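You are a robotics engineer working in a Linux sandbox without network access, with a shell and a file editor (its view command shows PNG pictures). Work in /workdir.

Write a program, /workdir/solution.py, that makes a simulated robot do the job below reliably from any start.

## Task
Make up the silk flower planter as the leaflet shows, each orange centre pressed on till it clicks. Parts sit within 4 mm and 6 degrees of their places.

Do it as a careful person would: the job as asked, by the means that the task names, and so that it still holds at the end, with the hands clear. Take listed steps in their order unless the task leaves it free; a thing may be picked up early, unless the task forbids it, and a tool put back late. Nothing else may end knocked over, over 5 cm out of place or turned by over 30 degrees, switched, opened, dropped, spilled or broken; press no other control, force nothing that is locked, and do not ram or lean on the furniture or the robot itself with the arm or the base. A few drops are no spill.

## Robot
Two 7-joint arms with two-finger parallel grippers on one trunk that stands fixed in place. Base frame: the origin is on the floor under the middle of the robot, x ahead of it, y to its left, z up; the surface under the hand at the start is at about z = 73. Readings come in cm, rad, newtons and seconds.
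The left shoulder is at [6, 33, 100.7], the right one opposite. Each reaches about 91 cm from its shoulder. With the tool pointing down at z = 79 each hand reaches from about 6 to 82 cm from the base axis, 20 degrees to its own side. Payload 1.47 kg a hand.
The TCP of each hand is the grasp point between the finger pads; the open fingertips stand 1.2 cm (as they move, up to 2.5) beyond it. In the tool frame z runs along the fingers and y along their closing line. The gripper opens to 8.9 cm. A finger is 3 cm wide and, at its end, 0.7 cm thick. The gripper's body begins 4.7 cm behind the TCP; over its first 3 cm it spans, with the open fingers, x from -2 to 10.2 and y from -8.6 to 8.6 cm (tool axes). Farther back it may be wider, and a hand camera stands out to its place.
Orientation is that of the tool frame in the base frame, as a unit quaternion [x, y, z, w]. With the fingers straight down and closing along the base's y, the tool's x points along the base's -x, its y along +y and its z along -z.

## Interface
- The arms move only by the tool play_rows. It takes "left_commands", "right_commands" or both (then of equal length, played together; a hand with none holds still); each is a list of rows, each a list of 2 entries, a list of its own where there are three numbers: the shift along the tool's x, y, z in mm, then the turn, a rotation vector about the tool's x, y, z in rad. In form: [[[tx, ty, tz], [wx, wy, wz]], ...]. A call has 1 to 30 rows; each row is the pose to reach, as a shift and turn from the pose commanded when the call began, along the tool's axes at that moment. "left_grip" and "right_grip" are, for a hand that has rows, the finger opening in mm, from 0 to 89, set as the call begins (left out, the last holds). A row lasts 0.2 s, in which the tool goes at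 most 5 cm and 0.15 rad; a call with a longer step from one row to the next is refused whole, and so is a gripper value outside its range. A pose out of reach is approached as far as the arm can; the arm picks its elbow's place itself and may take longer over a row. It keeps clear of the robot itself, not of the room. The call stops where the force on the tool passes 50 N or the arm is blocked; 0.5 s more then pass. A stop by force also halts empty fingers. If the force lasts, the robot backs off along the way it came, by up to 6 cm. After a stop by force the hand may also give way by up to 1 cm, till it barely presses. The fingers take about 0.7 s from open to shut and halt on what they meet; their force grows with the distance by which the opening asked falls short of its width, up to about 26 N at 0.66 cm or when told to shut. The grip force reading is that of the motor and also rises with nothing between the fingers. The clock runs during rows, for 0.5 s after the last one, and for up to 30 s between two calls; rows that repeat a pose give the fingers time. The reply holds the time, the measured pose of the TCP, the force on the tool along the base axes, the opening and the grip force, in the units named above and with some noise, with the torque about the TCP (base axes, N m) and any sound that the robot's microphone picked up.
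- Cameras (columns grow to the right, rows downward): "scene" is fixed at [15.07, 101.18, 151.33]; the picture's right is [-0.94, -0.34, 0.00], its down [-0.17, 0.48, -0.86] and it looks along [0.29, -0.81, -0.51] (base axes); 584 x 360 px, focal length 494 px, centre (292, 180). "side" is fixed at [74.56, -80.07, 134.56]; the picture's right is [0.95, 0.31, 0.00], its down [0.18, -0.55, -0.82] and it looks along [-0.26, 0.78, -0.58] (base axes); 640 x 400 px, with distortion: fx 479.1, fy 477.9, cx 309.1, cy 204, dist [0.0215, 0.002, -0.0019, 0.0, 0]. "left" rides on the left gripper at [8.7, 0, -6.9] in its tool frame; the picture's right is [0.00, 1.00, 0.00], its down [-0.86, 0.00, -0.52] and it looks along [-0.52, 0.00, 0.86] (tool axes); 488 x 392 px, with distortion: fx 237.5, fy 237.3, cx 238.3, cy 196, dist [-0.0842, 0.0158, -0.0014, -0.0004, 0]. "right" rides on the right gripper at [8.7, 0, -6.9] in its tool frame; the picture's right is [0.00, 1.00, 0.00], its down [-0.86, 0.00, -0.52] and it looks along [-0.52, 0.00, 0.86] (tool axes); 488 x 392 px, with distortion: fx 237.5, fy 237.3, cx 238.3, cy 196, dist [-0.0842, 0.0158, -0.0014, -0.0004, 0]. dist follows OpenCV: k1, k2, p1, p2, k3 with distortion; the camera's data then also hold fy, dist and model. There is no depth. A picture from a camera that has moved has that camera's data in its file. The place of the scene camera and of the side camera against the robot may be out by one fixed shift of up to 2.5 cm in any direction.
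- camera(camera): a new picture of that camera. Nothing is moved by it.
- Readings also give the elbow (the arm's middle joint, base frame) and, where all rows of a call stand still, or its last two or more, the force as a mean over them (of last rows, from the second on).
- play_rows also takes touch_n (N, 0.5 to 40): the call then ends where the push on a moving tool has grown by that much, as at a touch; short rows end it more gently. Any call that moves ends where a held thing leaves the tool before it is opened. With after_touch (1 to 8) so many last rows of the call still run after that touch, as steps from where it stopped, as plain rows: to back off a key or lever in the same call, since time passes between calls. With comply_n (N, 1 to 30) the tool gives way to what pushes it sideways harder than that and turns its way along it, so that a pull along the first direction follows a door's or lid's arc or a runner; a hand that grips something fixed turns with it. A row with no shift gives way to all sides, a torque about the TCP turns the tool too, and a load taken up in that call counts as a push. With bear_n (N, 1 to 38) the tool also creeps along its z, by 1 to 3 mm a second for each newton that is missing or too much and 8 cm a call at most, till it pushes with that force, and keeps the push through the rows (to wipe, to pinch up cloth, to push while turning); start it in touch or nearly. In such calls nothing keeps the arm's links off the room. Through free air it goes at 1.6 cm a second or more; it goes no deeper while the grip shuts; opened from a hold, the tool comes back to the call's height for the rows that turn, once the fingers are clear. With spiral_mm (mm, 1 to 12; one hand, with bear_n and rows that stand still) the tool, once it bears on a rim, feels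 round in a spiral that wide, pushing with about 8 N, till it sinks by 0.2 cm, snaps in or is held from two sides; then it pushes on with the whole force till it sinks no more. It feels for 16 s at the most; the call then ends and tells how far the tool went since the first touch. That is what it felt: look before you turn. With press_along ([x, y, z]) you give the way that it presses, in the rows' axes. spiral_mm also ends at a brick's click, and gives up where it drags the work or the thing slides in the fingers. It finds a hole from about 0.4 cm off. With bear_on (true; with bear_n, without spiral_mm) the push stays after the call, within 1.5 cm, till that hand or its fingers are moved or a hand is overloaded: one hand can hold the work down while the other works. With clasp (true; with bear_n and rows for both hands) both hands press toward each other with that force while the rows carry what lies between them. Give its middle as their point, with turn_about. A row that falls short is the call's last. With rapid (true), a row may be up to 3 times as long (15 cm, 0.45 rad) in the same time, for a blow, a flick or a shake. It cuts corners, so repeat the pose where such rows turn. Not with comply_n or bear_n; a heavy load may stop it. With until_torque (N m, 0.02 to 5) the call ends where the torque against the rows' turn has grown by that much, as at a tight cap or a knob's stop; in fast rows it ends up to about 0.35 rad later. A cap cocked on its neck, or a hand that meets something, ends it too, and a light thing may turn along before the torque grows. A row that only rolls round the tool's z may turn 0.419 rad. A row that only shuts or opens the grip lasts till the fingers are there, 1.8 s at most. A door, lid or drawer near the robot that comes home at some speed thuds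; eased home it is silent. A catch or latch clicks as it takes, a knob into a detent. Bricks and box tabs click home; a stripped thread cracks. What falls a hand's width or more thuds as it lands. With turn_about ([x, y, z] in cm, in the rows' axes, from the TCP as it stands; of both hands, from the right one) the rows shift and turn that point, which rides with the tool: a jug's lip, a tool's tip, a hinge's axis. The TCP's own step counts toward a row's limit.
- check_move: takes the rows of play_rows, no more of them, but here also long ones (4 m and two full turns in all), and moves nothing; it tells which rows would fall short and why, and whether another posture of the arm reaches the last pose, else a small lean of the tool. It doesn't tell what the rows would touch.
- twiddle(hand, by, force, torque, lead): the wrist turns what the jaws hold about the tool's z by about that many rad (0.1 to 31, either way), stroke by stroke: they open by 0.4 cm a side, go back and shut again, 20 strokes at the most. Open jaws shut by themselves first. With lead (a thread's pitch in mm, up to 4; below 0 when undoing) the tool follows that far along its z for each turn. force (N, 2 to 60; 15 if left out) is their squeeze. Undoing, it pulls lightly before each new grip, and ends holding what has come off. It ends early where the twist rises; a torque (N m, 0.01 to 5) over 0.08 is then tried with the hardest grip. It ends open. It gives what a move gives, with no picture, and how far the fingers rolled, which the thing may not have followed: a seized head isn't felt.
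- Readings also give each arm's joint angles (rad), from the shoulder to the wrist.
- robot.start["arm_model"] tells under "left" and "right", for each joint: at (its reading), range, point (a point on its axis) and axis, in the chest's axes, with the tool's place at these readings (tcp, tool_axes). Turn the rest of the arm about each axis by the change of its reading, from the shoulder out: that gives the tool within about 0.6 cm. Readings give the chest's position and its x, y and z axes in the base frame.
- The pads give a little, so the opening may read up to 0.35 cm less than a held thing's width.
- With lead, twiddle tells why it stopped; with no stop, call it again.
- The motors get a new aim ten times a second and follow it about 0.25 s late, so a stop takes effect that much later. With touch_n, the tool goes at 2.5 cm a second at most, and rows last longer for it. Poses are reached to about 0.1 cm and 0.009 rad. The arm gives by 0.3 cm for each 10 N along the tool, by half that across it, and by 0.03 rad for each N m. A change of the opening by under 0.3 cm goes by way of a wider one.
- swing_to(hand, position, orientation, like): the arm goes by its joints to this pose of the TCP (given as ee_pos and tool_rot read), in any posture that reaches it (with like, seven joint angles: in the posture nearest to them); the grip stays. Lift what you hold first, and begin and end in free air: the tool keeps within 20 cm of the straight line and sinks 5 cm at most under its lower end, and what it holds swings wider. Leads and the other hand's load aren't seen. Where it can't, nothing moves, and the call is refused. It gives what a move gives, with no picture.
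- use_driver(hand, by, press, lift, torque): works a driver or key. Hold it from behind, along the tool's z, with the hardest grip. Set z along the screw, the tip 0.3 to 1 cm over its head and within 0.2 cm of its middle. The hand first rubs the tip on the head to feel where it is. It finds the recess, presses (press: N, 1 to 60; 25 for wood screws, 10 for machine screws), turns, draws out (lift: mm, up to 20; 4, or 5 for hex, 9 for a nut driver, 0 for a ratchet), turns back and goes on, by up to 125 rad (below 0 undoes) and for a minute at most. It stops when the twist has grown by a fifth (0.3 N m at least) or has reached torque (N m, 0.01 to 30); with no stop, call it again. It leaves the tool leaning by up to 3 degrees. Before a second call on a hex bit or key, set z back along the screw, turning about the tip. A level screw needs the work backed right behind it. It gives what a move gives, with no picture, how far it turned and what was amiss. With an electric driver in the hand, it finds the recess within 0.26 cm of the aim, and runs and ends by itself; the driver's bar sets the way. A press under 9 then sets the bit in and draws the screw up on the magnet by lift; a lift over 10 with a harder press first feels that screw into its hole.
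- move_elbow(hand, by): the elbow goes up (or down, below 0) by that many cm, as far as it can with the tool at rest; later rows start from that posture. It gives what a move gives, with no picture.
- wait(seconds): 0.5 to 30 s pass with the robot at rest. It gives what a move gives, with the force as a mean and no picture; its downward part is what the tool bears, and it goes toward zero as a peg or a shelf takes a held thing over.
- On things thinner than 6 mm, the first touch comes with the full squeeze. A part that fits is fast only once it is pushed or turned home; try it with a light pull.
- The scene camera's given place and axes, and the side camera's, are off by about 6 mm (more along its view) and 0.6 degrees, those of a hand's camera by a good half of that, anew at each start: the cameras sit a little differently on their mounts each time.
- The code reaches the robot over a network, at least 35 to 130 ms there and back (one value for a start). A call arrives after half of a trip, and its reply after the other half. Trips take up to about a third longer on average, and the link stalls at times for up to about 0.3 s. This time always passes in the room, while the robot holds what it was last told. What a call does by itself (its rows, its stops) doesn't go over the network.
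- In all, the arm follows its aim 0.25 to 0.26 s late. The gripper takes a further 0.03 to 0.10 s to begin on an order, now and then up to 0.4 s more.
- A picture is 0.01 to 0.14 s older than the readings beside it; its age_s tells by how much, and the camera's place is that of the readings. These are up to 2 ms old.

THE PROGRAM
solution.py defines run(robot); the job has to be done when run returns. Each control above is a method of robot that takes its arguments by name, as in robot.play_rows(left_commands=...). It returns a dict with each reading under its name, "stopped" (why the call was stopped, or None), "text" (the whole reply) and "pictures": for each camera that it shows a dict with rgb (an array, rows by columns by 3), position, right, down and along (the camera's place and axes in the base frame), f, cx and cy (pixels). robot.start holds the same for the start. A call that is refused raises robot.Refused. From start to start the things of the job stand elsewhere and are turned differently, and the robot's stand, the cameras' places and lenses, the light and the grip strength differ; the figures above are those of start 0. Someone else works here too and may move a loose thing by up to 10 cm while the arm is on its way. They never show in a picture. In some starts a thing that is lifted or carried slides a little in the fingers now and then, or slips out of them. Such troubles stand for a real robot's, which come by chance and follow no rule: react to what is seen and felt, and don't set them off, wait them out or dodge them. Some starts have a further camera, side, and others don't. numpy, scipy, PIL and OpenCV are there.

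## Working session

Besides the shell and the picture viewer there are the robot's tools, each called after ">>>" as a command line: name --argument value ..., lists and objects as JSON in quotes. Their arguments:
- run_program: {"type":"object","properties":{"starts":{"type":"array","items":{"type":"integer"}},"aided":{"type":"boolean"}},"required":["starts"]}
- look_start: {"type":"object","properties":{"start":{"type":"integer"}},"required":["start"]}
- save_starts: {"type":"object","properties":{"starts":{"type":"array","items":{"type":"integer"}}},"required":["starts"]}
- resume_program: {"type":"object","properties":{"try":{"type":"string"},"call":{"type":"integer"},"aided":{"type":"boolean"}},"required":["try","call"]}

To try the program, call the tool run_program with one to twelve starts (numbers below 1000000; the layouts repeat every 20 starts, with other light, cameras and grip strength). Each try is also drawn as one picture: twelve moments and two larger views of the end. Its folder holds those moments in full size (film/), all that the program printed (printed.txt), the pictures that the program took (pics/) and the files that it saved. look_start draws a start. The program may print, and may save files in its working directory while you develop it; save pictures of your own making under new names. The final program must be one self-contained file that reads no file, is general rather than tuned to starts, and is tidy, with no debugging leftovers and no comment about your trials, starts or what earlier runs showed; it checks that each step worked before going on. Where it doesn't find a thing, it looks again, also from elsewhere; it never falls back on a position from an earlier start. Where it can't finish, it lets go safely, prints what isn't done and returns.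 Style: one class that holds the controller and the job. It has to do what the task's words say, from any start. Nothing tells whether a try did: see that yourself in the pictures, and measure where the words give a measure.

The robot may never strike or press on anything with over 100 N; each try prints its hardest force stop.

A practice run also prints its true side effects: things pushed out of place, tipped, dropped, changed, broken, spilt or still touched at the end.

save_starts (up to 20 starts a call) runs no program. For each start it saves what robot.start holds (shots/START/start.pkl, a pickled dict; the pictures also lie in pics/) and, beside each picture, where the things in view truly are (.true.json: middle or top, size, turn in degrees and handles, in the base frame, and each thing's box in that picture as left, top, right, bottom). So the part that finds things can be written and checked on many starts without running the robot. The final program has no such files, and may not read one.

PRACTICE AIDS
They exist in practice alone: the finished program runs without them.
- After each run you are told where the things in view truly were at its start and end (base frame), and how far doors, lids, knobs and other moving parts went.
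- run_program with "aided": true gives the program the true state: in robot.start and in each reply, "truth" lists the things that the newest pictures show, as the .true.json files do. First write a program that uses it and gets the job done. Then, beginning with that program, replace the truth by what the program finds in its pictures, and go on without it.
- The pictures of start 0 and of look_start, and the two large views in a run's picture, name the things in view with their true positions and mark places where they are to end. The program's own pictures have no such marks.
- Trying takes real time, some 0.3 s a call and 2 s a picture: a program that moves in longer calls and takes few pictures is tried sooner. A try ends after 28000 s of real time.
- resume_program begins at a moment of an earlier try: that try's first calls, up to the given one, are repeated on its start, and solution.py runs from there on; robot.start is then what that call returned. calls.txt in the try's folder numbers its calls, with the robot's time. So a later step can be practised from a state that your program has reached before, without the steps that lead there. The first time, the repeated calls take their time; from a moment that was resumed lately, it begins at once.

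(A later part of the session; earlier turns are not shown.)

```bash
cd /workdir; cat src/b_move.py src/c_see.py
```

```text
class PlanterMaker:
    """Drives the arms, reads the hand cameras and does the job."""

    def __init__(self, robot):
        self.robot = robot
        self.reading = robot.start
        self.mounts = {hand: np.zeros(6) for hand in SIDE}
        self.offsets = {hand: np.zeros(3) for hand in SIDE}
        self.wood = {}
        self.table = TABLE_Z
        self.planter = self.rack = self.clutter = self.bare = None
        self.parts = []
        self.held = None
        self.hand = "right"
        self.aim, self.pose = {}, {}
        for hand in SIDE:
            self.aim[hand] = at, axes = self.tool(hand)
            self.pose[hand] = np.r_[at, Rotation.from_matrix(axes * [-1, 1, -1]).as_euler("ZYX", degrees=True) * [1, -1, 1]]

    # ---------------------------------------------------------------- moving

    def tool(self, hand):
        """The measured place and axes of a hand's TCP."""
        return (np.array(self.reading[hand + "_ee_pos"]) - self.offsets[hand],
                Rotation.from_quat(self.reading[hand + "_tool_rot"]).as_matrix())

    def opening(self):
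        return self.reading[self.hand + "_grip_width"]

    def rows(self, poses):
        at, axes = self.aim[self.hand]
        return [[(10 * (pose[:3] - at) @ axes).tolist(), Rotation.from_matrix(axes.T @ tool_axes(pose[3:])).as_rotvec().tolist()]
                for pose in poses]

    def play(self, poses, opening=None, touch=None):
        """Takes the working hand through the poses, one a row. Returns False if it was stopped."""
        hand = self.hand
        while len(poses):
            count = 30 if np.ptp(np.vstack([self.pose[hand], poses[:30]])[:, 3:], axis=0).sum() < 160 else 20
            chunk, poses = poses[:count], poses[count:]
            order = {hand + "_commands": self.rows(chunk)}
            if opening is not None:
                order[hand + "_grip"] = 10 * float(opening)
            if touch:
                order["touch_n"] = touch
            self.reading = self.robot.play_rows(**order)
            at, axes = self.tool(hand)
            if self.reading["stopped"] or not poses.size and np.linalg.norm(at - chunk[-1][:3]) > 1.0:
                pose = self.nearest_on(np.vstack([self.pose[hand], chunk]), at, axes)
                on_course = np.linalg.norm(pose[:3] - at) < 0.4
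                self.pose[hand] = pose if on_course else np.r_[at, pose[3:]]
                self.aim[hand] = (pose[:3], tool_axes(pose[3:])) if on_course else (at, axes)
                return False
            self.pose[hand] = chunk[-1]
            self.aim[hand] = chunk[-1][:3], tool_axes(chunk[-1][3:])
        return True

    @staticmethod
    def nearest_on(course, at, axes):
        """The pose on a course of poses that is nearest to this place and these axes."""
        poses = np.vstack([np.linspace(a, b, 25) for a, b in zip(course, course[1:])])
        turned = np.linalg.norm(tool_axes(poses[:, 3:]) - axes, axis=(1, 2))
        return poses[np.argmin(np.linalg.norm(poses[:, :3] - at, axis=1) + 3 * turned)]

    def steps(self, corners, stride):
        """Rows from the hand's pose through these corners, easing off at the end."""
        poses = [self.pose[self.hand]]
        for corner in corners:
            change = corner - poses[-1]
            count = np.ceil(max(np.linalg.norm(change[:3]) / stride, np.linalg.norm(change[3:]) / 7.5) - 1e-6)
            poses += list(np.linspace(poses[-1], corner, int(count) + 1)[1:])
        if len(poses) > 1 and stride > 0.5:
            poses.insert(-1, 0.25 * poses[-2] + 0.75 * poses[-1])
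        return np.array(poses[1:] + poses[-1:])

    def slide(self, pose, stride=1.5, opening=None, touch=None):
        """Goes straight to a pose near by. Returns False if the hand was stopped."""
        return self.play(self.steps([pose], stride), opening, touch)

    def settle(self, pose):
        """Homes in on a pose in free air, taking up any drift between the commands and the readings."""
        for _ in range(3):
            self.slide(pose, 0.4)
            at, _ = self.tool(self.hand)
            self.aim[self.hand] = pose[:3] + 0.4 * (at - pose[:3]), self.aim[self.hand][1]
            log('    settle', (at - pose[:3]).round(2), np.degrees(Rotation.from_matrix(self.tool(self.hand)[1] @ tool_axes(pose[3:]).T).as_rotvec()).round(2))  #D
            if np.linalg.norm(at - pose[:3]) < 0.15:
                return

    def set_fingers(self, opening):
        self.play(np.array([self.pose[self.hand]] * (3 if opening else 1)), opening)

    def travel(self, goal, opening=None):
        """Goes to a pose through free air: over the obstacles, once they are known."""
        corners = [goal] if self.clutter is None else self.route(goal, opening)
        if not self.play(self.steps(corners, 3.0 if self.held else 4.0), opening):
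            if not (self.held and self.opening() < 0.5 * KINDS[self.held.part.kind].width):
                raise RuntimeError(f"the {self.hand} arm was stopped on its way: {self.reading['stopped']}")

    def use(self, hand):
        """Makes this the working hand, with the other at rest out of its way."""
        if hand != self.hand:
            self.travel(REST[self.hand], FULL_OPENING)
            self.hand = hand

    @staticmethod
    def stretch(hand, poses):
        """Distance from the shoulder to the wrist joint at each pose."""
        fingers = tool_axes(poses[..., 3:])[..., 2]
        span = SHOULDER[hand] - poses[..., :3] + 24.7 * fingers
        along = np.sum(span * fingers, axis=-1)
        return np.hypot(along, np.sqrt(np.sum(span * span, axis=-1) - along ** 2) - 7.6)

    @staticmethod
    def wound(hand, poses):
        """The poses with their yaws put into the one turn that the arm's last joint has."""
        outward = bearing(poses[:, :2] - SHOULDER[hand][:2])
        poses = poses.copy()
        poses[:, 3] = outward + SIDE[hand] * ((SIDE[hand] * (poses[:, 3] - outward)) % 360)
        return poses

    def within_reach(self, hand, poses):
        """Which poses suit the arm's length and last joint and keep off the arm at rest."""
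        stretch = self.stretch(hand, poses)
        twist = SIDE[hand] * (poses[:, 3] - bearing(poses[:, :2] - SHOULDER[hand][:2]))
        apart = SIDE[hand] * poses[:, 1] > -np.interp(poses[:, 0], [30, 50], [16, 30])
        return (stretch < REACH) & (stretch > 17) & (twist > 8) & (twist < 352) & apart

    # ---------------------------------------------------------------- pictures

    def photograph(self):
        """Takes a picture with the working hand's camera and frees it of distortion."""
        hand = self.hand
        picture = self.robot.camera(camera=hand)["pictures"][hand]
        lens = np.array([[picture["f"], 0, picture["cx"]],
                         [0, picture.get("fy", picture["f"]), picture["cy"]], [0, 0, 1.0]])
        rgb = np.asarray(picture["rgb"], np.float32)
        maps = cv2.initUndistortRectifyMap(lens, np.array(picture.get("dist", [0.0] * 5)), None, lens,
                                           rgb.shape[1::-1], cv2.CV_32FC1)
        rgb = cv2.remap(cv2.GaussianBlur(rgb, (0, 0), 0.6), *maps, cv2.INTER_LINEAR)
        u, _, vt = np.linalg.svd(np.column_stack([picture["right"], picture["down"], picture["along"]]))
        view = Record(hand=hand, log=np.log(rgb + 6), lens=lens, given_axes=u @ vt, masks={},
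                      given_origin=np.array(picture["position"], float))
        view.open = self.past_gripper(view, self.opening())
        self.mount(view, self.mounts[hand])
        return view

    def mount(self, view, correction):
        """Sets a picture's camera pose from the given one, the mount's error and the arm's offset."""
        view.origin = view.given_origin + view.given_axes @ correction[:3] - self.offsets[view.hand]
        view.axes = view.given_axes @ Rotation.from_rotvec(correction[3:]).as_matrix()

    @staticmethod
    def past_gripper(view, opening):
        """Mask of the pixels that the hand's own gripper leaves free."""
        cos, sin = np.cos(np.radians(CAMERA_LEAN)), np.sin(np.radians(CAMERA_LEAN))
        axes = np.array([[0, -cos, -sin], [1, 0, 0], [0, -sin, cos]])
        mask = np.ones(view.log.shape[:2], np.uint8)
        tip, inner = fingertip(opening), opening / 2 - 0.15
        for side in (1, -1):
            for outline in (((0, 0.2), (1.1, 0.2), (1.9, -1.2), (1.9, -4.5), (0, -4.5)),
                            ((0, -3.0), (2.6, -3.0), (5.6, -6.0), (5.6, -8.0), (0, -8.0))):
                corners = np.array([(x, side * (inner + y), tip + z) for y, z in outline for x in (-1.7, 1.7)])
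                pixels = (corners - CAMERA) @ axes @ view.lens.T
                cv2.fillConvexPoly(mask, cv2.convexHull((pixels[:, :2] / pixels[:, 2:]).astype(np.int32)), 0)
        mask[int(view.lens[1, 2] + 0.6 * view.lens[1, 1]):] = 0
        return mask.astype(np.float32)

    @staticmethod
    def project(view, points):
        pixels = (points - view.origin) @ view.axes @ view.lens.T
        return pixels[..., :2] / np.maximum(pixels[..., 2:], 1e-3)

    def sample(self, view, image, points):
        """Values of an image of this view at a two-dimensional array of points in space."""
        pixels = self.project(view, points).astype(np.float32)
        return cv2.remap(image, pixels[..., 0], pixels[..., 1], cv2.INTER_LINEAR)

    def balance(self, views):
        """Takes the table's colour, the commonest warm one, as each camera's reference."""
        for hand in {view.hand for view in views}:
            log = np.vstack([view.log[::3, ::3][view.open[::3, ::3] > 0] for view in views if view.hand == hand])
            warm = log[(log[:, 0] - log[:, 1] > 0.08) & (log[:, 1] - log[:, 2] > 0.15) & (log[:, 0] > 4.0)]
            chroma = np.diff(warm, axis=1)
            counts, *edges = np.histogram2d(*chroma.T, bins=100, range=[(-1, 0), (-1, 0)])
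            peak = np.unravel_index(ndimage.gaussian_filter(counts, 2.5).argmax(), counts.shape)
            near = np.linalg.norm(chroma - [edges[0][peak[0]], edges[1][peak[1]]], axis=1) < 0.08
            self.wood[hand] = np.median(warm[near], axis=0)

    def mask(self, view, colour):
        """How surely each pixel shows this colour, the table or the planter's moss."""
        if colour not in view.masks:
            log = view.log - self.wood[view.hand]
            a, b = log[..., 0] - log[..., 1], log[..., 1] - log[..., 2]
            hue, strength = np.degrees(np.arctan2(b, a)), np.hypot(a, b)
            if colour == "table":
                warmth = 0.6 * a + 0.8 * b
                mask = (abs(0.6 * b - 0.8 * a) < 0.07) & (warmth > -0.13) & (warmth < 0.25) & (log[..., 1] > -1.0)
                mask = cv2.morphologyEx(mask.astype(np.uint8), cv2.MORPH_OPEN, np.ones((4, 4), np.uint8))
            elif colour == "moss":
                mask = (abs(wrapped(hue - 160)) < 30) & (strength > 0.16) & (strength < 0.38)
            else:
                middle, spread, least = COLOURS[colour]
                mask = ramp(strength - least, 0.25) * ramp(spread - abs(wrapped(hue - middle)), 6)
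            view.masks[colour] = (mask * view.open).astype(np.float32)
        return view.masks[colour]

    def votes(self, views, colour, height):
        """For each cell of the map, in how many views the point at this height shows the colour."""
        total = np.zeros(MAP_SHAPE, np.float32)
        for view in views:
            corner = np.r_[MAP_ORIGIN, self.table + height] - view.origin
            if corner[2] < -2:
                plane = view.lens @ view.axes.T @ np.column_stack([(0, MAP_CELL, 0), (MAP_CELL, 0, 0), corner])
                total += cv2.warpPerspective(self.mask(view, colour), plane, MAP_SHAPE[::-1],
                                             flags=cv2.INTER_LINEAR | cv2.WARP_INVERSE_MAP)
        return total

    def patches(self, views, colour, height, least):
        """Map points of each patch that shows the colour at this height and hardly ever the table."""
        seen = self.votes(views, colour, height)
        labels, count = ndimage.label((seen >= least) & (seen > 3 * self.votes(views, "table", height)), np.ones((3, 3)))
        return [np.argwhere(labels == label + 1) * MAP_CELL + MAP_ORIGIN for label in range(count)]

    def round_middle(self, view, guess, inner, outer, search):
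        """Finds the middle of level concentric rings near the guess, and how unround they look."""
        turn = np.linspace(0, 2 * np.pi, 40, endpoint=False)
        rings = np.arange(inner, outer, 0.05)[:, None, None] * np.c_[np.cos(turn), np.sin(turn), 0 * turn]
        if self.sample(view, view.open, guess + rings).min() < 1:
            return guess, np.inf

        def uneven(shift):
            values = self.sample(view, view.log, guess + np.r_[shift, 0] + rings)
            return ((values - values.mean(1, keepdims=True)) / (values.std((0, 1)).mean() + 0.01)).ravel()

        steps = np.arange(-search, search + 0.01, 0.15)
        shift = np.array(min(((x, y) for x in steps for y in steps), key=lambda s: np.mean(uneven(s) ** 2)))
        for _ in range(5):
            slope = np.column_stack([uneven(shift + e) - uneven(shift - e) for e in 0.03 * np.eye(2)]) / 0.06
            shift -= np.clip(np.linalg.lstsq(slope, uneven(shift), rcond=None)[0], -0.1, 0.1)
        return guess + np.r_[shift, 0], np.mean(uneven(shift) ** 2)

    def window(self, view, colour, points, margin, others):
        """An enlarged cut-out of a colour's mask round these points, or None if they are out of sight.

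        What the other pieces cover there counts as unknown.
        """
        pixels = self.project(view, points)
        if self.sample(view, view.open, points[None]).mean() < 0.35:
            return None
        scale = view.lens[0, 0] / np.linalg.norm(points.mean(0) - view.origin)
        zoom = max(1.0, 22 / scale)
        low = pixels.min(0) - 1.3 * margin * scale
        size = np.minimum((np.ptp(pixels, axis=0) + 2.6 * margin * scale) * zoom, 900).astype(int)
        shift = np.c_[zoom * np.eye(2), -zoom * low]
        seen, free = (cv2.warpAffine(image, shift, tuple(size)) for image in (self.mask(view, colour), view.open))
        window = Record(view=view, low=low, zoom=zoom, seen=seen, area=(scale * zoom) ** 2)
        known = 1 - seen * cv2.dilate(self.outline(window, others), np.ones((7, 7), np.uint8))
        window.seen, window.free = seen * known, free * known
        window.gain = cv2.GaussianBlur(2 * window.seen - window.free, (0, 0), 2.0)
        return window

    def outline(self, window, pieces):
        """Draws convex pieces as they would show in the window."""
        drawn = np.zeros(window.seen.shape, np.uint8)
        for piece in pieces:
            pixels = np.clip((self.project(window.view, piece) - window.low) * window.zoom, -2000, 2000)
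            cv2.fillConvexPoly(drawn, cv2.convexHull(np.rint(16 * pixels).astype(np.int32)), 1, shift=4)
        return drawn

    def fit(self, views, colour, posed, steps, margin, others=()):
        """Varies the arguments of posed, which gives a shape's pieces, till the shape covers the colour.

        Returns the arguments and the overlap (0 to 1) in each view that has the shape in sight.
        """
        start = np.zeros(len(steps))
        windows = [self.window(view, colour, np.vstack(posed(start)), margin, others) for view in views]
        windows = [window for window in windows if window]
        if not windows:
            return start, np.zeros(1)

        def misfit(values):
            pieces = posed(values)
            cover = sum(np.vdot(self.outline(w, pieces).astype(np.float32), w.gain) / w.area for w in windows)
            return 0.3 * values @ values - cover

        best = start
        for size in (1.0, -0.3):
            best = minimize(misfit, best, method="Nelder-Mead", options={
                "initial_simplex": best + np.vstack([start, size * np.diag(steps)]),
                "xatol": 0.01, "fatol": 0.01, "maxfev": 30 * len(steps)}).x
        overlaps = []
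        for window in windows:
            drawn = self.outline(window, posed(best))
            around = window.seen * cv2.dilate(drawn, np.ones((23, 23), np.uint8))
            inside = drawn * window.free
            overlaps.append(np.minimum(around, inside).sum() / (np.maximum(around, inside).sum() + 0.1 * drawn.sum() + 1))
        return best, np.array(overlaps)

    def pieces(self, part, at=None, axes=None):
        """The pieces of a part that can show, in space: at its own place or at this one."""
        at, axes = (part.at, part.axes) if at is None else (at, axes)
        floor = self.table + (PLANTER_TOP if part.hole else RACK_TOP if part.kind == "stem" and axes[2, 2] > 0.9 else 0)
        return [np.maximum(at + piece @ axes.T, [-np.inf, -np.inf, floor]) for piece in KINDS[part.kind].shape]

    def lookalikes(self, part):
        """The pieces of the other known parts of the same colour round this one."""
        return [piece for other in self.parts for piece in self.pieces(other)
                if other is not part and other.colour == part.colour and np.linalg.norm(other.at - part.at) < 25]

    def measure(self, part, views, margin=0.8):
        """Fits a part's place, and its yaw if it has one, to the views. Returns the fitted copy."""
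        long = part.kind in LONG_KINDS

        def pose(values):
            return part.at + [values[0], values[1], 0], spin(10 * values[2] if long else 0) @ part.axes

        best, overlaps = self.fit(views, part.colour, lambda values: self.pieces(part, *pose(values)),
                                  [margin / 3] * 2 + [0.5] * long, margin, self.lookalikes(part))
        at, axes = pose(best)
        return Record(**{**vars(part), "at": at, "axes": axes, "overlap": np.percentile(overlaps, 65)})
```

```bash
cd /workdir; cat src/d_survey.py
```

```text
    # ---------------------------------------------------------------- the scene

    def hole(self, name, planter=None):
        planter = planter or self.planter
        return planter.at + spin(planter.yaw) @ np.r_[HOLES[name], PLANTER_TOP]

    def spot_planter(self, views):
        """Finds the planter by its moss, and its front by the bow's hole."""
        for points in sorted(self.patches(views, "moss", PLANTER_TOP, max(1.5, len(views) / 5)), key=len, reverse=True):
            middle, sides, angle = cv2.minAreaRect(points.astype(np.float32))
            if abs(max(sides) - 23.5) < 3 and abs(min(sides) - 7) < 2:
                across = angle if sides[0] < sides[1] else angle + 90
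                ways = [Record(at=np.r_[middle, self.table], yaw=wrapped(across + turn)) for turn in (0, 180)]
                return max(ways, key=lambda way: len(self.rings(views, way)))
        return None

    def rings(self, views, planter, search=0.75):
        """Where the rings of the planter's empty holes show: (view, hole, pixel) for each."""
        found = []
        for view in views:
            for name in HOLES:
                middle, unround = self.round_middle(view, self.hole(name, planter), 0.6, 1.15, search)
                moss = self.sample(view, self.mask(view, "moss"), middle + revolved((1.3, 0), (0.7, 0)).reshape(2, -1, 3))
                if unround < 0.2 and moss[0].mean() > 0.5 > moss[1].mean():
                    found.append((view, name, self.project(view, middle)))
        return found

    def calibrate(self, views):
        """Works out from the rings how each camera sits on its hand, and where the planter stands."""
        near = [view for view in views if np.linalg.norm(view.origin - self.planter.at) < 50]
        rings = self.rings(near, self.planter)
        if min(sum(view.hand == hand for view, _, _ in rings) for hand in SIDE) < 12:
            return False
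        guess = self.planter

        def errors(values):
            self.mounts = {"left": values[:6], "right": values[6:12]}
            self.offsets = {"left": values[12:15], "right": -values[12:15]}
            self.planter = Record(at=guess.at + values[15:18], yaw=guess.yaw + values[18])
            for view in views:
                self.mount(view, self.mounts[view.hand])
            misses = [self.project(view, self.hole(name)) - pixel for view, name, pixel in rings]
            return np.r_[np.ravel(misses), 0.2 * values[:15]]

        errors(least_squares(errors, np.zeros(19), loss="soft_l1", f_scale=0.3).x)
        self.table = self.planter.at[2]
        self.aim = {hand: (at - self.offsets[hand], axes) for hand, (at, axes) in self.aim.items()}
        return True

    def carve(self, views):
        """Maps what else stands on the table: it reaches up to where the table shows past it."""
        heights = np.zeros(MAP_SHAPE, np.float32)
        solid = np.ones(MAP_SHAPE, bool)
        for height in np.r_[0:3:0.5, 3:29:1.0]:
            heights[solid] = height
            solid &= self.votes(views, "table", height) < 1.2
        seen = heights == 0
        beyond_edge = ndimage.maximum_filter1d(np.cumsum(seen, axis=0), 61, axis=1) == 0
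        before_edge = ndimage.minimum_filter1d(np.cumsum(seen, axis=0), 5, axis=1) == 0
        before_edge &= ndimage.binary_dilation(beyond_edge, np.ones((3, 1)), iterations=24)
        known = self.widened(self.footprints(self.bulks()), 1.0) > 0
        heights[known | before_edge] = 0
        self.clutter = cv2.morphologyEx(heights, cv2.MORPH_OPEN, np.ones((3, 3), np.uint8))
        self.bare = (seen | known) & ~before_edge

    def candidates(self, views, kind, colour):
        """Upright parts of a kind that the views show, the likeliest first."""
        form = KINDS[kind]
        foot = RACK_FLOOR if kind == "stem" else 0.0
        span = np.ptp(form.bulk[:, 0])
        found = []
        for points in self.patches(views, colour, foot + form.level, min(1.5, len(views) / 2)):
            middle, sides, angle = cv2.minAreaRect(points.astype(np.float32))
            if not 0.6 * span - 1 < max(sides) < 1.3 * span + 1:
                continue
            at = np.r_[middle, self.table + foot]
            part = Record(kind=kind, colour=colour, hole=None, at=at, axes=spin(angle + 90 * (sides[0] < sides[1])))
            heart, above = (at + revolved((0.3, height))[None] for height in (form.level, form.bulk[:, 2].max() + 3.5))
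            showing = [view for view in views if self.sample(view, self.mask(view, colour), heart).mean() > 0.3]
            taller = [view for view in showing if self.sample(view, self.mask(view, colour), above).mean() > 0.5]
            if len(showing) >= min(2, len(views)) and (kind not in ("large", "small") or len(taller) < 0.75 * len(showing)):
                showing.sort(key=lambda view: np.linalg.norm(view.origin - at))
                found.append(self.measure(part, showing[:6]))
        return sorted(found, key=lambda part: -part.overlap)

    def collect(self, views):
        """Takes the likeliest candidates as the job's parts. Returns whether all were found."""
        self.parts = []
        found = [(part, count) for kind, colour, count in WANTED for part in self.candidates(views, kind, colour)]
        for part, count in sorted(found, key=lambda entry: -entry[0].overlap):
            alike = sum((other.kind, other.colour) == (part.kind, part.colour) for other in self.parts)
            if part.overlap > 0.42 and alike < count and all(np.linalg.norm(other.at - part.at) > 2 for other in self.parts):
                self.parts.append(part)
        self.spot_rack()
        log('parts', [(p.kind, p.colour[:3], p.at[:2].round(1).tolist(), round(float(p.overlap), 2)) for p in self.parts])  #D
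        return len(self.parts) == sum(count for _, _, count in WANTED)

    def spot_rack(self):
        """The rack lies along the row of its stems, with room for one more at either end."""
        feet = np.array([part.at for part in self.parts if part.kind == "stem"])
        if len(feet) == 3:
            row = np.linalg.svd(feet - feet.mean(0))[2][0]
            self.rack = feet.mean(0) - RACK_FLOOR * UP + block(9.6, 1.9, 0, RACK_TOP) @ spin(bearing(row)).T

    def shoot(self, camera, yaw, pitch):
        """Takes a picture from this place of the camera, or as near to it as the arm reaches."""
        angles = (yaw * SIDE[self.hand], pitch, 0)
        pose = np.r_[camera - tool_axes(angles) @ CAMERA, angles]
        while self.stretch(self.hand, pose) > REACH - 1:
            pose[:3] += 0.5 * heading(bearing(SHOULDER[self.hand] - pose[:3]))
        self.travel(pose, FULL_OPENING)
        return self.photograph()

    def survey(self):
        """Looks the table over with both hands: finds the planter, the parts and all that is in the way."""
        views = []
        self.use("left")
        for x, y in ((34, 31), (34, 6), (42, -8), (44, 20), (24, 8)):
            views.append(self.shoot([x, y, 109], 20 * (y > 15), 0))
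            if len(views) > 1:
                self.balance(views)
                self.planter = self.spot_planter(views)
                if self.planter:
                    break
        else:
            raise RuntimeError("the planter was not found")
        for again in (0, 1):
            for hand in ("right", "left") if again else SIDE:
                self.use(hand)
                views += self.sweep(again)
            self.balance(views)
            if self.calibrate(views) and self.collect(views):
                self.carve(views)
                return
        raise RuntimeError("not all the parts were found")

    def sweep(self, again):
        """Pictures of the hand's half of the table from high up, then of the planter from all sides."""
        side = SIDE[self.hand]
        x, y, _ = self.planter.at
        high = [] if side > 0 and not again else [((34, 31 * side, 109), 20, 0), ((34, 6 * side, 109), 0, 0)]
        high += [((x - 12, 14 * side, 110), 90, 0), ((x - 16, 22 * side, 112), 180, -20),
                 ((x + 14, y + 38 * side, 114), 180, -28), ((x + 10, y + 16 * side, 114), 165, -28),
                 ((x - 2, y + 52 * side, 110), 270, 0)]
        views = [self.shoot(np.add(camera, [-5 * again, -5 * again * side, 0]), yaw, pitch) for camera, yaw, pitch in high]
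        for distance, yaw, pitch, lean in ((27, 270, 0, 26), (24, 170, -22, 9), (27, 90, -10, 11), (29, 20, 16, 42), (21, 0, 0, 21)):
            ray = np.sin(np.radians(lean)) * heading(yaw * side) - np.cos(np.radians(lean)) * UP
            views.append(self.shoot(self.planter.at + PLANTER_TOP * UP - (distance + 3 * again) * ray, yaw, pitch))
        return views
```

```bash
cd /workdir; cat src/e_plan.py src/f_job.py
```

```text
    # ---------------------------------------------------------------- planning

    def bulks(self, without=()):
        """The room that the planter, the rack and the parts take, as sets of corner points."""
        bulks = [self.planter.at + block(4.2, 12.5, 0, 4.8) @ spin(self.planter.yaw).T]
        bulks += [] if self.rack is None else [self.rack]
        skipped = [id(part) for part in without] + ([id(self.held.part)] if self.held else [])
        return bulks + [part.at + KINDS[part.kind].bulk @ part.axes.T for part in self.parts if id(part) not in skipped]

    def footprints(self, bulks):
        """Height map of these bulks."""
        heights = np.zeros(MAP_SHAPE, np.float32)
        for bulk in sorted(bulks, key=lambda points: points[:, 2].max()):
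            corners = np.rint(16 * (bulk[:, 1::-1] - MAP_ORIGIN[::-1]) / MAP_CELL).astype(np.int32)
            cv2.fillConvexPoly(heights, cv2.convexHull(corners), bulk[:, 2].max() - self.table, shift=4)
        return heights

    @staticmethod
    def widened(heights, margin):
        size = 2 * round(margin / MAP_CELL) + 1
        return cv2.dilate(heights, cv2.getStructuringElement(cv2.MORPH_ELLIPSE, (size, size)))

    def terrain(self, without=(), extra=()):
        """Height maps of all that stands on the table, grown by each of the margins."""
        heights = np.maximum(self.clutter, self.footprints(self.bulks(without) + list(extra)))
        return [self.table + self.widened(heights + (heights > 0) * np.float32(margin / 2), margin) for margin in MARGINS]

    @staticmethod
    def shortfall(terrain, poses, opening, room, load=None):
        """How far each pose would have to rise for the gripper and its load to keep this much room."""
        points, fingers = gripper_points(opening)
        if load is not None:
            points, fingers = np.vstack([points, load]), np.r_[fingers, np.ones(len(load), bool)]
        world = poses[:, None, :3] + points @ tool_axes(poses[:, 3:]).transpose(0, 2, 1)
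        index = cells(world)
        return np.max(np.where(fingers, terrain[room][index], terrain[room + 1][index] + 0.3) - world[..., 2], axis=1)

    def best_pose(self, hand, poses, terrain, openings, lift, costs=0.0):
        """The roomiest and easiest of the poses, as (cost, pose); the hand must also reach lift above it."""
        poses = self.wound(hand, np.asarray(poses, float))
        costs = costs + abs(poses[:, 3] - 20 * SIDE[hand]) / 150
        able = self.within_reach(hand, poses) & self.within_reach(hand, raised(poses, lift))
        poses, costs = poses[able], costs[able]
        if not len(poses):
            return np.inf, None
        costs += 0.6 * np.maximum(self.stretch(hand, raised(poses, lift)) - REACH + 2, 0)
        for room, penalty in enumerate((np.inf, 2.5, 1.0)):
            tight = np.max([self.shortfall(terrain, poses, opening, room) for opening in openings], axis=0) > 0
            costs[tight] += penalty
        return costs.min(), poses[costs.argmin()]

    @staticmethod
    def grip_on(kind, pitch):
        """Where an upright part's foot lies in the tool's frame when it is gripped at this pitch."""
        form = KINDS[kind]
        aside = np.clip(pitch / 25, -0.8, 0.8) * (form.hold - form.low < 1.0)
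        cos, sin = np.cos(np.radians(pitch)), np.sin(np.radians(pitch))
        depth = (form.hold - form.low - (1.5 - abs(aside)) * abs(sin)) / cos
        return np.array([aside + form.hold * sin, 0, fingertip(form.width) - depth + form.hold * cos])

    def poses_for(self, foot, at, yaws, pitch, roll=0):
        """Poses at these yaws that bring the point foot of the tool's frame to the place at."""
        angles = np.array([(yaw, pitch, roll) for yaw in yaws], float)
        return np.c_[at - tool_axes(angles) @ foot, angles]

    @staticmethod
    def yaws_for(kind, yaw):
        return [yaw, yaw + 180] if kind in LONG_KINDS else np.arange(0, 360, 10)

    def grasp(self, hand, part, pitch, terrain):
        form = KINDS[part.kind]
        poses = self.poses_for(self.grip_on(part.kind, pitch), part.at, self.yaws_for(part.kind, bearing(part.axes[:, 0])), pitch)
        return self.best_pose(hand, poses, terrain, (form.width, form.width + form.gap), 6 if part.kind == "stem" else 3)

    def setting(self, hand, kind, foot, pitch, hole, terrain, skew=0.0):
        """The best pose in which a part that is held so sits in its place at this hole."""
        form = KINDS[kind]
        at = np.r_[self.hole(hole)[:2], self.table + form.seat + form.drop]
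        poses = self.poses_for(foot, at, self.yaws_for(kind, self.planter.yaw + 90 - skew), pitch)
        lift = self.entry(kind) - at[2] + 3.5
        return self.best_pose(hand, poses, terrain, (form.width, form.width + 0.8), lift)

    def entry(self, kind):
        """Height at which a part's foot meets the hole or the stem that takes it."""
        return self.table + (PLANTER_TOP if kind in ("bow", "stem") else STEM_TOP)

    def built(self, hole):
        return [part for part in self.parts if part.hole == hole]

    def choose(self, kind, holes):
        """Picks the next hole, the hardest first, with the part, hand and pitch that suit it best."""
        form = KINDS[kind]
        loose = [part for part in self.parts if part.kind == kind and not part.hole]
        ways = [(hand, pitch) for hand in SIDE for pitch in PITCHES]
        taking = []
        for part in loose:
            terrain = self.terrain([part])
            taking.append([self.grasp(hand, part, pitch, terrain)[0] for hand, pitch in ways])
        plans = []
        for hole in holes:
            terrain = self.terrain(self.built(hole))
            giving = [self.setting(hand, kind, self.grip_on(kind, pitch), pitch, hole, terrain)[0] for hand, pitch in ways]
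            options = []
            for part, costs in zip(loose, taking):
                if part.colour == hole or part.colour not in FLOWERS:
                    for (hand, pitch), take, give in zip(ways, costs, giving):
                        cost = take + abs(pitch) / (8 if form.hold - form.low < 1.0 else 14) + 0.3 * (hand != self.hand)
                        options.append(Record(cost=cost + give, part=part, hand=hand, pitch=pitch, hole=hole, direct=True))
                        if kind != "stem":
                            options.append(Record(cost=cost + min(giving) + 6, part=part, hand=hand, pitch=pitch, hole=hole, direct=False))
            plans.append(min(options, key=lambda plan: plan.cost))
        possible = [plan for plan in plans if np.isfinite(plan.cost)]
        if not possible:
            raise RuntimeError(f"no way was found to take a {kind} to its place")
        return max(possible, key=lambda plan: (plan.direct, plan.cost))

    def route(self, goal, opening=None):
        """Corners of a way to the goal: up, over the obstacles as low as is safe, and down."""
        hand, start = self.hand, self.pose[self.hand]
        terrain = self.terrain()
        load = None
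        if self.held:
            load = self.held.at + KINDS[self.held.part.kind].bulk @ self.held.axes.T
        openings = {self.opening(), opening or self.opening()}
        ways = []
        for pulls in ((0, 0), (0, 8), (8, 0), (8, 8), (16, 16), (26, 26)):
            bends = [pose + np.r_[pull * heading(bearing(SHOULDER[hand] - pose[:3])), 0, 0, 0] for pose, pull in zip((start, goal), pulls)]
            way = [start]
            for corner in bends + [goal]:
                count = np.ceil(np.linalg.norm((corner - way[-1]) * [1, 1, 0, 0.2, 0.2, 0.2]) / 1.0)
                way += list(np.linspace(way[-1], corner, int(count) + 1)[1:])
            way = np.array(way + [goal] * (len(way) == 1))
            need = way[:, 2] + np.max([self.shortfall(terrain, way, min(size, FULL_OPENING), 2, load) for size in openings], axis=0)
            need = ndimage.maximum_filter1d(need, 3) + 0.6
            need[[0, -1]] = np.maximum(need[[0, -1]], [start[2], goal[2]])
            way[:, 2] = self.arch(need)
            over = max(self.stretch(hand, way).max() - REACH - 0.5, 0)
            ways.append((20 * over + way[:, 2].max() + 0.25 * sum(pulls), way))
        way = min(ways, key=lambda entry: entry[0])[1]
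        if self.stretch(hand, way).max() > REACH + 0.8:
            raise RuntimeError(f"the {hand} arm has no way to {goal[:3].round()}")
        bent = np.linalg.norm(np.diff(way, 2, axis=0), axis=1) > 1e-4
        return [way[0], *way[1:-1][bent], way[-1], goal]

    @staticmethod
    def arch(heights):
        """The lowest concave line that keeps above these heights."""
        index = np.arange(len(heights))
        corners = [0]
        while corners[-1] < index[-1]:
            last = corners[-1]
            corners.append(last + 1 + np.argmax((heights[last + 1:] - heights[last]) / (index[last + 1:] - last) + 1e-9 * index[last + 1:]))
        return np.interp(index, corners, heights[corners])

    def vantage(self, hand, point, yaw, distance, terrain, opening=FULL_OPENING, pitch=0):
        """A pose from which the hand's camera sees the point, looking about along this yaw."""
        poses, costs = [], []
        for turn in (0, 15, -15, 30, -30, 50, -50, 75, -75, 110, -110, 180):
            for lean in (28, 16, 4, 40):
                for extra in (0, 5, 12):
                    ray = np.sin(np.radians(lean)) * heading(yaw + turn) - np.cos(np.radians(lean)) * UP
                    sight = point - np.arange(0.5, distance, 0.5)[:, None] * ray
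                    if np.any(terrain[1][cells(sight)] > sight[:, 2] + 0.3):
                        continue
                    for tilt in (lean - 28, lean - 18, lean - 8):
                        angles = (yaw + turn, tilt, 0)
                        poses.append(np.r_[point - (distance + extra) * ray - tool_axes(angles) @ CAMERA, angles])
                        costs.append(abs(turn) / 30 + abs(lean - 24) / 25 + extra / 4 + abs(tilt - pitch) / 40)
        if not poses:
            return None
        return self.best_pose(hand, poses, terrain, (opening,), 1.0, np.array(costs))[1]

    # ---------------------------------------------------------------- handling

    def inspect(self, part, yaw, pitch):
        """Looks at a part from near by and notes where it is. Returns whether it was there."""
        form = KINDS[part.kind]
        if part.kind == "stem":
            yaw += 45 * SIDE[self.hand]
        opening = max(form.width + form.gap, 5.0)
        pose = self.vantage(self.hand, part.at + form.level * UP, yaw, 17 + 4 * (part.kind == "stem"), self.terrain([part]), opening, pitch)
        if pose is None:
            return True
        self.travel(pose, opening)
        seen = self.measure(part, [self.photograph()])
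        log('  inspect', part.kind, (seen.at - part.at).round(2), round(wrapped(bearing(seen.axes[:, 0]) - bearing(part.axes[:, 0])), 1), round(seen.overlap, 2))  #D
        if seen.overlap < 0.5:
            return False
        part.at, part.axes = seen.at, seen.axes
        return True

    def refind(self, part):
        """Looks for a part that is no longer where it was, in ever wider circles."""
        views = []
        last = part.at.copy()
        for reach, yaws in ((0, (20, 90, 170)), (14, (0, 90, 180, 270))):
            for yaw in yaws:
                point = np.r_[(last + reach * heading(yaw))[:2], self.table + 5]
                self.use("left" if point[1] > 8 else "right" if point[1] < -8 else self.hand)
                pose = self.vantage(self.hand, point, yaw * SIDE[self.hand], 27, self.terrain([part]))
                if pose is not None:
                    self.travel(pose, FULL_OPENING)
                    views.append(self.photograph())
            known, self.parts = self.parts, [other for other in self.parts if other is not part]
            found = self.candidates(views, part.kind, part.colour)
            found = [new for new in found if all(np.linalg.norm((new.at - other.at)[:2]) > 1.5 for other in self.parts)]
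            self.parts = known
            log('  refind', part.kind, [(p.at.round(1).tolist(), round(float(p.overlap), 2)) for p in found])  #D
            if found and found[0].overlap > 0.6:
                part.at, part.axes = found[0].at, found[0].axes
                return
        raise RuntimeError(f"the {part.colour} {part.kind} was lost")

    def pick(self, part, hand, pitch):
        """Takes a part up. Returns False if it has to be planned for anew."""
        form = KINDS[part.kind]
        self.use(hand)
        terrain = self.terrain([part])
        if not self.inspect(part, self.grasp(hand, part, pitch, terrain)[1][3], pitch):
            self.refind(part)
            return False
        cost, pose = self.grasp(hand, part, pitch, terrain)
        if not np.isfinite(cost):
            return False
        log('  grasp', pose.round(1), round(cost, 1))  #D
        above = raised(pose, form.bulk[:, 2].max() - form.low + 1.0)
        self.travel(above, form.width + form.gap)
        self.settle(above)
        if not self.slide(pose, 0.35, touch=5):
            self.slide(above)
            self.refind(part)
            return False
        seen = self.measure(part, [self.photograph()], 0.5)
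        log('  at grasp', ((seen.at - part.at) @ spin(pose[3])).round(2), round(seen.overlap, 2), 'err', (self.tool(hand)[0] - pose[:3]).round(2))  #D
        if seen.overlap < 0.25:
            self.slide(above)
            self.refind(part)
            return False
        self.set_fingers(0)
        if abs(self.opening() - form.width) > 0.4:
            self.set_fingers(form.width + form.gap)
            self.slide(above)
            return False
        at, axes = self.tool(hand)
        self.held = Record(part=part, at=(part.at - at) @ axes * [1, 0, 1], axes=tool_axes(pose[3:]).T @ part.axes)
        self.photograph()  #D
        self.slide(raised(pose, 3.0), 0.8)
        self.peek('lifted')  #D
        return self.holding()

    def peek(self, tag):  #D
        at, axes = self.tool(self.hand); part = self.held.part  #D
        copy = Record(**{**vars(part), "at": at + axes @ self.held.at, "axes": axes @ self.held.axes})  #D
        parts, self.parts = self.parts, [p for p in self.parts if p is not part]  #D
        view = self.photograph(); seen = self.measure(copy, [view], 0.6); self.parts = parts  #D
        log('  peek', tag, part.kind, ((seen.at - copy.at) @ spin(self.pose[self.hand][3])).round(2), round(wrapped(bearing(seen.axes[:, 0]) - bearing(copy.axes[:, 0])), 1), round(seen.overlap, 2), 'w', self.opening())  #D
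        dump(tag, part=part, held=self.held, copy=copy, job=self)  #D
        return view  #D

    def holding(self):
        """Whether the part is still in the fingers; if not, it is looked for."""
        part = self.held.part
        if self.opening() > 0.5 * KINDS[part.kind].width:
            return True
        log('  DROPPED', part.kind)  #D
        self.held = None
        part.at = np.r_[self.tool(self.hand)[0][:2], self.table]
        self.refind(part)
        return False

    def bearing_of_load(self):
        """The pitch at which the held part is upright, and its yaw against the hand's."""
        up = self.held.axes[:, 2]
        pitch = np.degrees(np.arctan2(-up[0], -up[2]))
        return pitch, wrapped(bearing(tool_axes((0, pitch, 0)) @ self.held.axes[:, 0]), 180)

    def foot(self):
        """Where the held part's foot is."""
        at, axes = self.tool(self.hand)
        return at + axes @ self.held.at

    def let_go(self, hole=None):
        """Opens the fingers and lifts them clear of the part."""
        part, form = self.held.part, KINDS[self.held.part.kind]
        part.at, part.axes, part.hole = self.foot(), spin(bearing(self.tool(self.hand)[1] @ self.held.axes[:, 0])), hole
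        part.at[2] = self.table + (form.seat if hole else 0)
        self.held = None
        self.set_fingers(form.width + 0.8)
        top = max(self.entry(part.kind) - part.at[2] if hole else 0, form.bulk[:, 2].max())
        self.slide(raised(self.pose[self.hand], top - form.low + 1.0), 1.0)

    def set_down(self):
        """Stands the held part on a free spot in front of the planter, where both hands reach it."""
        kind, form = self.held.part.kind, KINDS[self.held.part.kind]
        terrain = self.terrain()
        room = ndimage.distance_transform_edt(self.bare & (terrain[0] <= self.table + 0.01)) * MAP_CELL
        spots = np.array([(x, y, self.table) for x in np.arange(26, self.planter.at[0] - 7, 1.5) for y in np.arange(-24, 25, 1.5)])
        worth = np.minimum(room[cells(spots)], 7.5) - 0.1 * np.linalg.norm(spots[:, :2] - [self.planter.at[0] - 16, 0], axis=1)
        pitch, skew = self.bearing_of_load()
        for spot in spots[np.argsort(-worth)[:40]]:
            if room[cells(spot)] > np.linalg.norm(form.bulk[:, :2], axis=1).max() + 0.5:
                poses = self.poses_for(self.held.at, spot, np.arange(0, 360, 10), pitch)
                cost, pose = self.best_pose(self.hand, raised(poses, 0.1), terrain, (form.width, form.width + form.gap), 4)
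                if np.isfinite(cost):
                    break
        else:
            raise RuntimeError(f"there is no room to set the {kind} down")
        log('  set down', pose.round(1))  #D
        self.travel(raised(pose, 1.2))
        if self.holding():
            self.slide(raised(pose, -0.5), 0.1, touch=2.5)
            self.let_go()

    def install(self, hole):
        """Puts the held part in its place. Returns whether it sits there."""
        kind, form = self.held.part.kind, KINDS[self.held.part.kind]
        pitch, skew = self.bearing_of_load()
        cost, pose = self.setting(self.hand, kind, self.held.at, pitch, hole, self.terrain(self.built(hole)), skew)
        if not np.isfinite(cost):
            self.set_down()
            return False
        log('  setting', pose.round(1), round(cost, 1))  #D
        rest = self.table + form.seat + form.drop
        way_in = self.entry(kind) - rest
        self.travel(raised(pose, way_in + 3.5))
        if not self.holding():
            return False
        view = self.peek('hover')  #D
        target = self.hole(hole)
        if kind in ("bow", "stem"):
            middle, unround = self.round_middle(view, target, 0.6, 1.15, 0.45)
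            log('  ring', (middle - target).round(2), round(unround, 2))  #D
            if unround < 0.2:
                pose[:2] += (middle - target)[:2]
                target = middle
        grid = np.stack(np.meshgrid(*[np.arange(-0.8, 0.81, 0.025)] * 2, indexing="ij"), -1)
        across = grid @ spin(pose[3])[:2, :2]
        belief = np.exp(-np.hypot(across[..., 0] / 0.15, across[..., 1] / 0.07))
        catch = 0.08 if kind in ("bow", "stem") else 0.17
        for _ in range(14):
            shift = grid[np.unravel_index(ndimage.gaussian_filter(belief, 0.7 * catch / 0.025).argmax(), belief.shape)]
            trial = pose + np.r_[shift, 0, 0, 0, 0]
            self.settle(raised(trial, way_in + 0.5))
            self.slide(raised(trial, -0.25 * (not form.drop)), 0.12, touch=3.5)
            foot = self.foot()
            log('  probe', shift.round(2), 'foot', (foot - target)[:2].round(2), 'over seat', round(foot[2] - rest, 2), 'over entry', round(foot[2] - rest - way_in, 2), self.reading.get('heard'))  #D
            if not self.holding():
                return False
            if foot[2] < rest + way_in - 0.45:
                break
            self.peek('miss')  #D
            belief *= 1 - 0.9 * np.exp(-(np.linalg.norm(grid - (foot - target)[:2], axis=-1) / catch) ** 4)
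            self.slide(raised(self.pose[self.hand], 0.5))
        else:
            raise RuntimeError(f"the {kind} did not go in")
        for _ in range(3):
            if self.foot()[2] < rest + 0.2:
                break
            self.slide(raised(trial, -0.25), 0.12, touch=6)
            log('  push', round(self.foot()[2] - rest, 2), self.reading.get('heard'))  #D
        self.peek('seated')  #D
        self.let_go(hole)
        self.photograph()  #D
        truth(self, hole)  #D
        return True

    # ---------------------------------------------------------------- the job

    def clear_the_way(self):
        """Brings forward the parts that the finished flowers would shut in."""
        flowers = [np.r_[self.hole(name)[:2], self.table] + revolved((3.0, 0), (3.0, 15.2)) for name in FLOWERS]
        for part in self.parts:
            for _ in range(4):
                ways = [(hand, pitch) for pitch in PITCHES for hand in SIDE]
                later = self.terrain([part], flowers)
                if part.kind in ("bow", "stem") or any(self.grasp(hand, part, pitch, later)[0] < 4 for hand, pitch in ways):
                    break
                now = self.terrain([part])
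                cost, hand, pitch = min((self.grasp(hand, part, pitch, now)[0] + abs(pitch) / 8, hand, pitch) for hand, pitch in ways)
                log('CLEAR', part.kind, part.colour, part.at.round(1), hand, pitch, round(cost, 1))  #D
                if not np.isfinite(cost):
                    break
                if self.pick(part, hand, pitch):
                    self.set_down()

    def do_step(self, kind):
        """Puts all parts of a kind in their places."""
        holes = ["bow"] if kind == "bow" else list(FLOWERS)
        for _ in range(16):
            plan = self.choose(kind, holes)
            log('PLAN', kind, plan.hole, plan.part.at.round(1), plan.hand, plan.pitch, plan.direct, round(plan.cost, 1))  #D
            if self.pick(plan.part, plan.hand, plan.pitch):
                if not plan.direct:
                    self.set_down()
                elif self.install(plan.hole):
                    holes.remove(plan.hole)
            if not holes:
                return
        raise RuntimeError(f"a {kind} could not be put in its place")

    def make_up(self):
        try:
            self.survey()
            dump('survey', job=self)  #D
            self.clear_the_way()
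            for kind in KINDS:
                self.do_step(kind)
            print("The planter is made up.")
        except RuntimeError as trouble:
            print(f"Not finished: {trouble}.")
        self.travel(REST[self.hand])


def run(robot):
    robot = debug(robot)  #D
    PlanterMaker(robot).make_up()
```

```bash
cd /workdir; cat dev/dbg.py dev/rec.py dev/data.py dev/vis.py tmp/t6.py; ls runs tmp shots | head -100
```

```text
import pickle, copy, numpy as np
from rec import Rec
np.set_printoptions(suppress=True, linewidth=200)
R=None; D=None
def debug(robot):
    global R,D
    R=Rec(robot); D=open('dump.pkl','wb'); return R
def log(*a):
    if R: R.log(*a)
    else: print(*a)
def dump(tag,job=None,**kw):
    if not R: return
    st={k:v for k,v in vars(job).items() if k not in ('robot','clutter','bare','reading') or (tag=='survey' and k in('clutter','bare'))}
    st['reading']={k:v for k,v in job.reading.items() if k!='pictures'}
    pickle.dump((tag,R.n,R.npic,st,kw),D); D.flush()
def truth(job,hole):
    T=R.last_truth
    if not T: return
    h=job.hole(hole)
    log('  TRUE',[(t['name'].replace('flower ','')[:10],np.round(np.array(t['centre'][:2])-h[:2],1).tolist(),round(t['foot_top_z'][0]-73,1),t['yaw'],t['tilt']) for t in T if np.linalg.norm(np.array(t['centre'][:2])-h[:2])<3 and 'planter' not in t['name']])
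"""development only: records calls and pictures"""
import cv2, pickle, time, numpy as np
class Rec:
    def __init__(s, robot):
        s.r=robot; s.start=robot.start; s.Refused=robot.Refused
        s.f=open('log.txt','w'); s.p=open('rec.pkl','wb'); s.n=0; s.t0=time.time(); s.npic=0; s.last_truth=None
    def log(s,*a):
        print(*a,file=s.f,flush=True)
    def __getattr__(s,name):
        fn=getattr(s.r,name)
        def call(**kw):
            r=fn(**kw); s.n+=1
            if name=='camera':
                s.log(f'  #{s.n} pic{s.npic} {kw["camera"]}'); s.npic+=1; s.last_truth=r.get('truth')
            elif name=='check_move':
                if 'every row' not in r['text']: s.log(f'  #{s.n} check',r['text'][:300])
            else:
                hs=[h for h in('left','right') if h+'_commands' in kw or kw.get('hand')==h]
                for h in hs:
                    o={k:v for k,v in kw.items() if 'commands' not in k}
                    s.log(f'  #{s.n} t{r["time"]:.0f} {name if name!="play_rows" else ""}{h[0]} n{len(kw.get(h+"_commands",[]))}',r[h+'_ee_pos'],'F',r[h+'_ft_force'],'w',r[h+'_grip_width'],o or '',(r['stopped'] or '').replace("the commanded pose now lies on the row's line, as far along as the tool got",'').replace('the force on the tool changed by as much as was asked','touch')[:160],r.get('heard',''))
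            o={k:v for k,v in r.items() if k!='text' or name=='check_move'}
            if o.get('pictures'): o['pictures']={k:{**p,'rgb':cv2.imencode('.jpg',p['rgb'],[cv2.IMWRITE_JPEG_QUALITY,99,cv2.IMWRITE_JPEG_SAMPLING_FACTOR,cv2.IMWRITE_JPEG_SAMPLING_FACTOR_444])[1]} for k,p in o['pictures'].items()}
            pickle.dump((s.n,name,kw,o),s.p); s.p.flush()
            return r
        return call
def load(run):
    out=[]
    with open(run+'/rec.pkl','rb') as f:
        while True:
            try:
                out.append(pickle.load(f))
                for p in (out[-1][3].get('pictures') or {}).values():
                    if p['rgb'].ndim<3: p['rgb']=cv2.imdecode(p['rgb'],1)
            except EOFError: return out
import sys; sys.path.insert(0,'/workdir/dev')
from vis import *; from rec import load
import glob
RUNS=sorted(glob.glob('/workdir/runs/011_*')+glob.glob('/workdir/runs/012_*'))
def survey(run):
    V=[];T={}
    for n,name,kw,r in load(run):
        if name=='camera':
            V.append((kw['camera'],r['pictures'][kw['camera']]))
            for t in r.get('truth',[]): T[(t['name'],tuple(t['centre']))]=t
    return V,list(T.values())
import numpy as np, cv2, pickle, json
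from scipy.spatial.transform import Rotation as Rot
from scipy.optimize import least_squares
from scipy import ndimage as ndi
class View:
    def __init__(s, p, corr=None):
        s.rgb=p['rgb']; s.raw=p
        s.K=np.array([[p['f'],0,p['cx']],[0,p.get('fy',p['f']),p['cy']],[0,0,1.]])
        s.dist=np.array(p.get('dist',np.zeros(5)),float)
        R=np.array([p['right'],p['down'],p['along']],float).T
        u,_,vt=np.linalg.svd(R); s.R0=u@vt; s.o0=np.array(p['position'],float)
        s.set(corr if corr is not None else np.zeros(6))
    def set(s,c):
        s.o=s.o0+s.R0@c[:3]; s.R=s.R0@Rot.from_rotvec(c[3:6]).as_matrix()
    def project(s,P):
        q=(np.asarray(P,float)-s.o)@s.R
        x,y=q[...,0]/q[...,2],q[...,1]/q[...,2]
        k1,k2,p1,p2,k3=s.dist
        r2=x*x+y*y; g=1+r2*(k1+r2*(k2+r2*k3))
        xd=x*g+2*p1*x*y+p2*(r2+2*x*x); yd=y*g+p1*(r2+2*y*y)+2*p2*x*y
        return np.stack([s.K[0,0]*xd+s.K[0,2],s.K[1,1]*yd+s.K[1,2]],-1)
    def ray(s,uv):
        uv=np.asarray(uv,float)
        n=cv2.undistortPointsIter(uv.reshape(-1,1,2),s.K,s.dist,None,None,(3,30,1e-9)).reshape(-1,2)
        d=np.c_[n,np.ones(len(n))]@s.R.T
        d/=np.linalg.norm(d,axis=1)[:,None]
        return d.reshape(uv.shape[:-1]+(3,))
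    def onz(s,uv,z):
        d=s.ray(uv); return s.o+d*((z-s.o[2])/d[...,2])[...,None]
    def sample(s,P,interp=cv2.INTER_CUBIC):
        uv=s.project(P).astype(np.float32)
        return cv2.remap(s.rgb.astype(np.float32),uv[...,0],uv[...,1],interp,borderMode=cv2.BORDER_CONSTANT)
    def patch(s,c,half,res,ex=(0,-1,0),ey=(-1,0,0)):
        t=np.arange(-half,half+1e-6,res)
        P=np.array(c,float)+t[None,:,None]*np.array(ex)+t[:,None,None]*np.array(ey)
        return s.sample(P)
def save(fn,im,gamma=1):
    im=np.clip(im,0,255)
    cv2.imwrite(fn,(255*(im/255.)**gamma).astype(np.uint8)[...,::-1] if im.ndim==3 else im.astype(np.uint8))
def tile(ims,n):
    ims=list(ims)
    while len(ims)%n: ims.append(np.zeros_like(ims[0]))
    return np.vstack([np.hstack(ims[i:i+n]) for i in range(0,len(ims),n)])
def sym_centre(v,c,r0,r1,search=0.5):
    """centre of radial symmetry on the plane z=c[2]"""
    a=np.linspace(0,2*np.pi,48,endpoint=False); r=np.arange(r0,r1,0.04)
    ring=np.stack([r[:,None]*np.cos(a),r[:,None]*np.sin(a),0*r[:,None]*a],-1)
    def cost(d):
        im=np.log(v.sample(c+[d[0],d[1],0]+ring)+8)
        return (im-im.mean(1,keepdims=True)).ravel()
    g=np.arange(-search,search+.01,0.1)
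    def sc(d):
        im=np.log(v.sample(c+[d[0],d[1],0]+ring,cv2.INTER_LINEAR)+8)
        return im.var(1).mean()/im.reshape(-1,3).var(0).mean()
    best=min(((sc((x,y)),x,y) for x in g for y in g))
    d=np.array(best[1:])
    for it in range(6):
        f=cost(d); J=np.stack([(cost(d+e)-cost(d-e))/0.04 for e in ([0.02,0],[0,0.02])],1)
        d=d-np.linalg.lstsq(J,f,rcond=None)[0]
    return c+[d[0],d[1],0],sc(d)
import sys; sys.path.insert(0,'/workdir/dev')
from data import *
from core import *
import core,time
def job_from(run):
    V,T=survey(run); st=pickle.load(open(run+'/start.pkl','rb'))
    j=PlanterMaker(Record(start=st)); views=[]
    for h,p in V:
        j.hand=h; j.robot=Record(camera=lambda camera:{'pictures':{h:p}}); views.append(j.photograph())
    j.balance(views); j.planter=j.spot_planter(views); j.calibrate(views); ok=j.collect(views); j.carve(views); j.robot=None
    return j,ok
if __name__=='__main__':
  core.log=lambda *a:None
  for run in RUNS[int(sys.argv[1])::2]:
    t=time.time(); j,ok=job_from(run); print(run[-8:],ok,round(time.time()-t),[(p.kind,round(float(p.overlap),2)) for p in j.parts if p.overlap<0.62]); pickle.dump(vars(j),open(run+'/job.pkl','wb'))
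runs:
002_start0
003_start0
004_start0
004_start15
005_start0
006_start15
007_start15
008_start15
009_start15
010_start15
011_start0
011_start15
012_start112
012_start134
012_start157
012_start178
012_start21
012_start42
012_start66
012_start87

shots:
0
1
10
11
12
13
14
15
16
17
18
19
2
3
4
5
6
7
8
9

tmp:
W.pkl
a.png
a_004_start0.png
a_004_start15.png
all0.png
all1.png
b.png
c.png
cal.py
geo.py
geo2.py
o.py
o0.txt
o1.txt
s0_left.png
s0_right.png
s0_scene.png
s0_side.png
side_0.png
side_1.png
side_2.png
side_3.png
side_4.png
t1.py
t2.py
t3.py
t4.py
t5.py
t6.py
```

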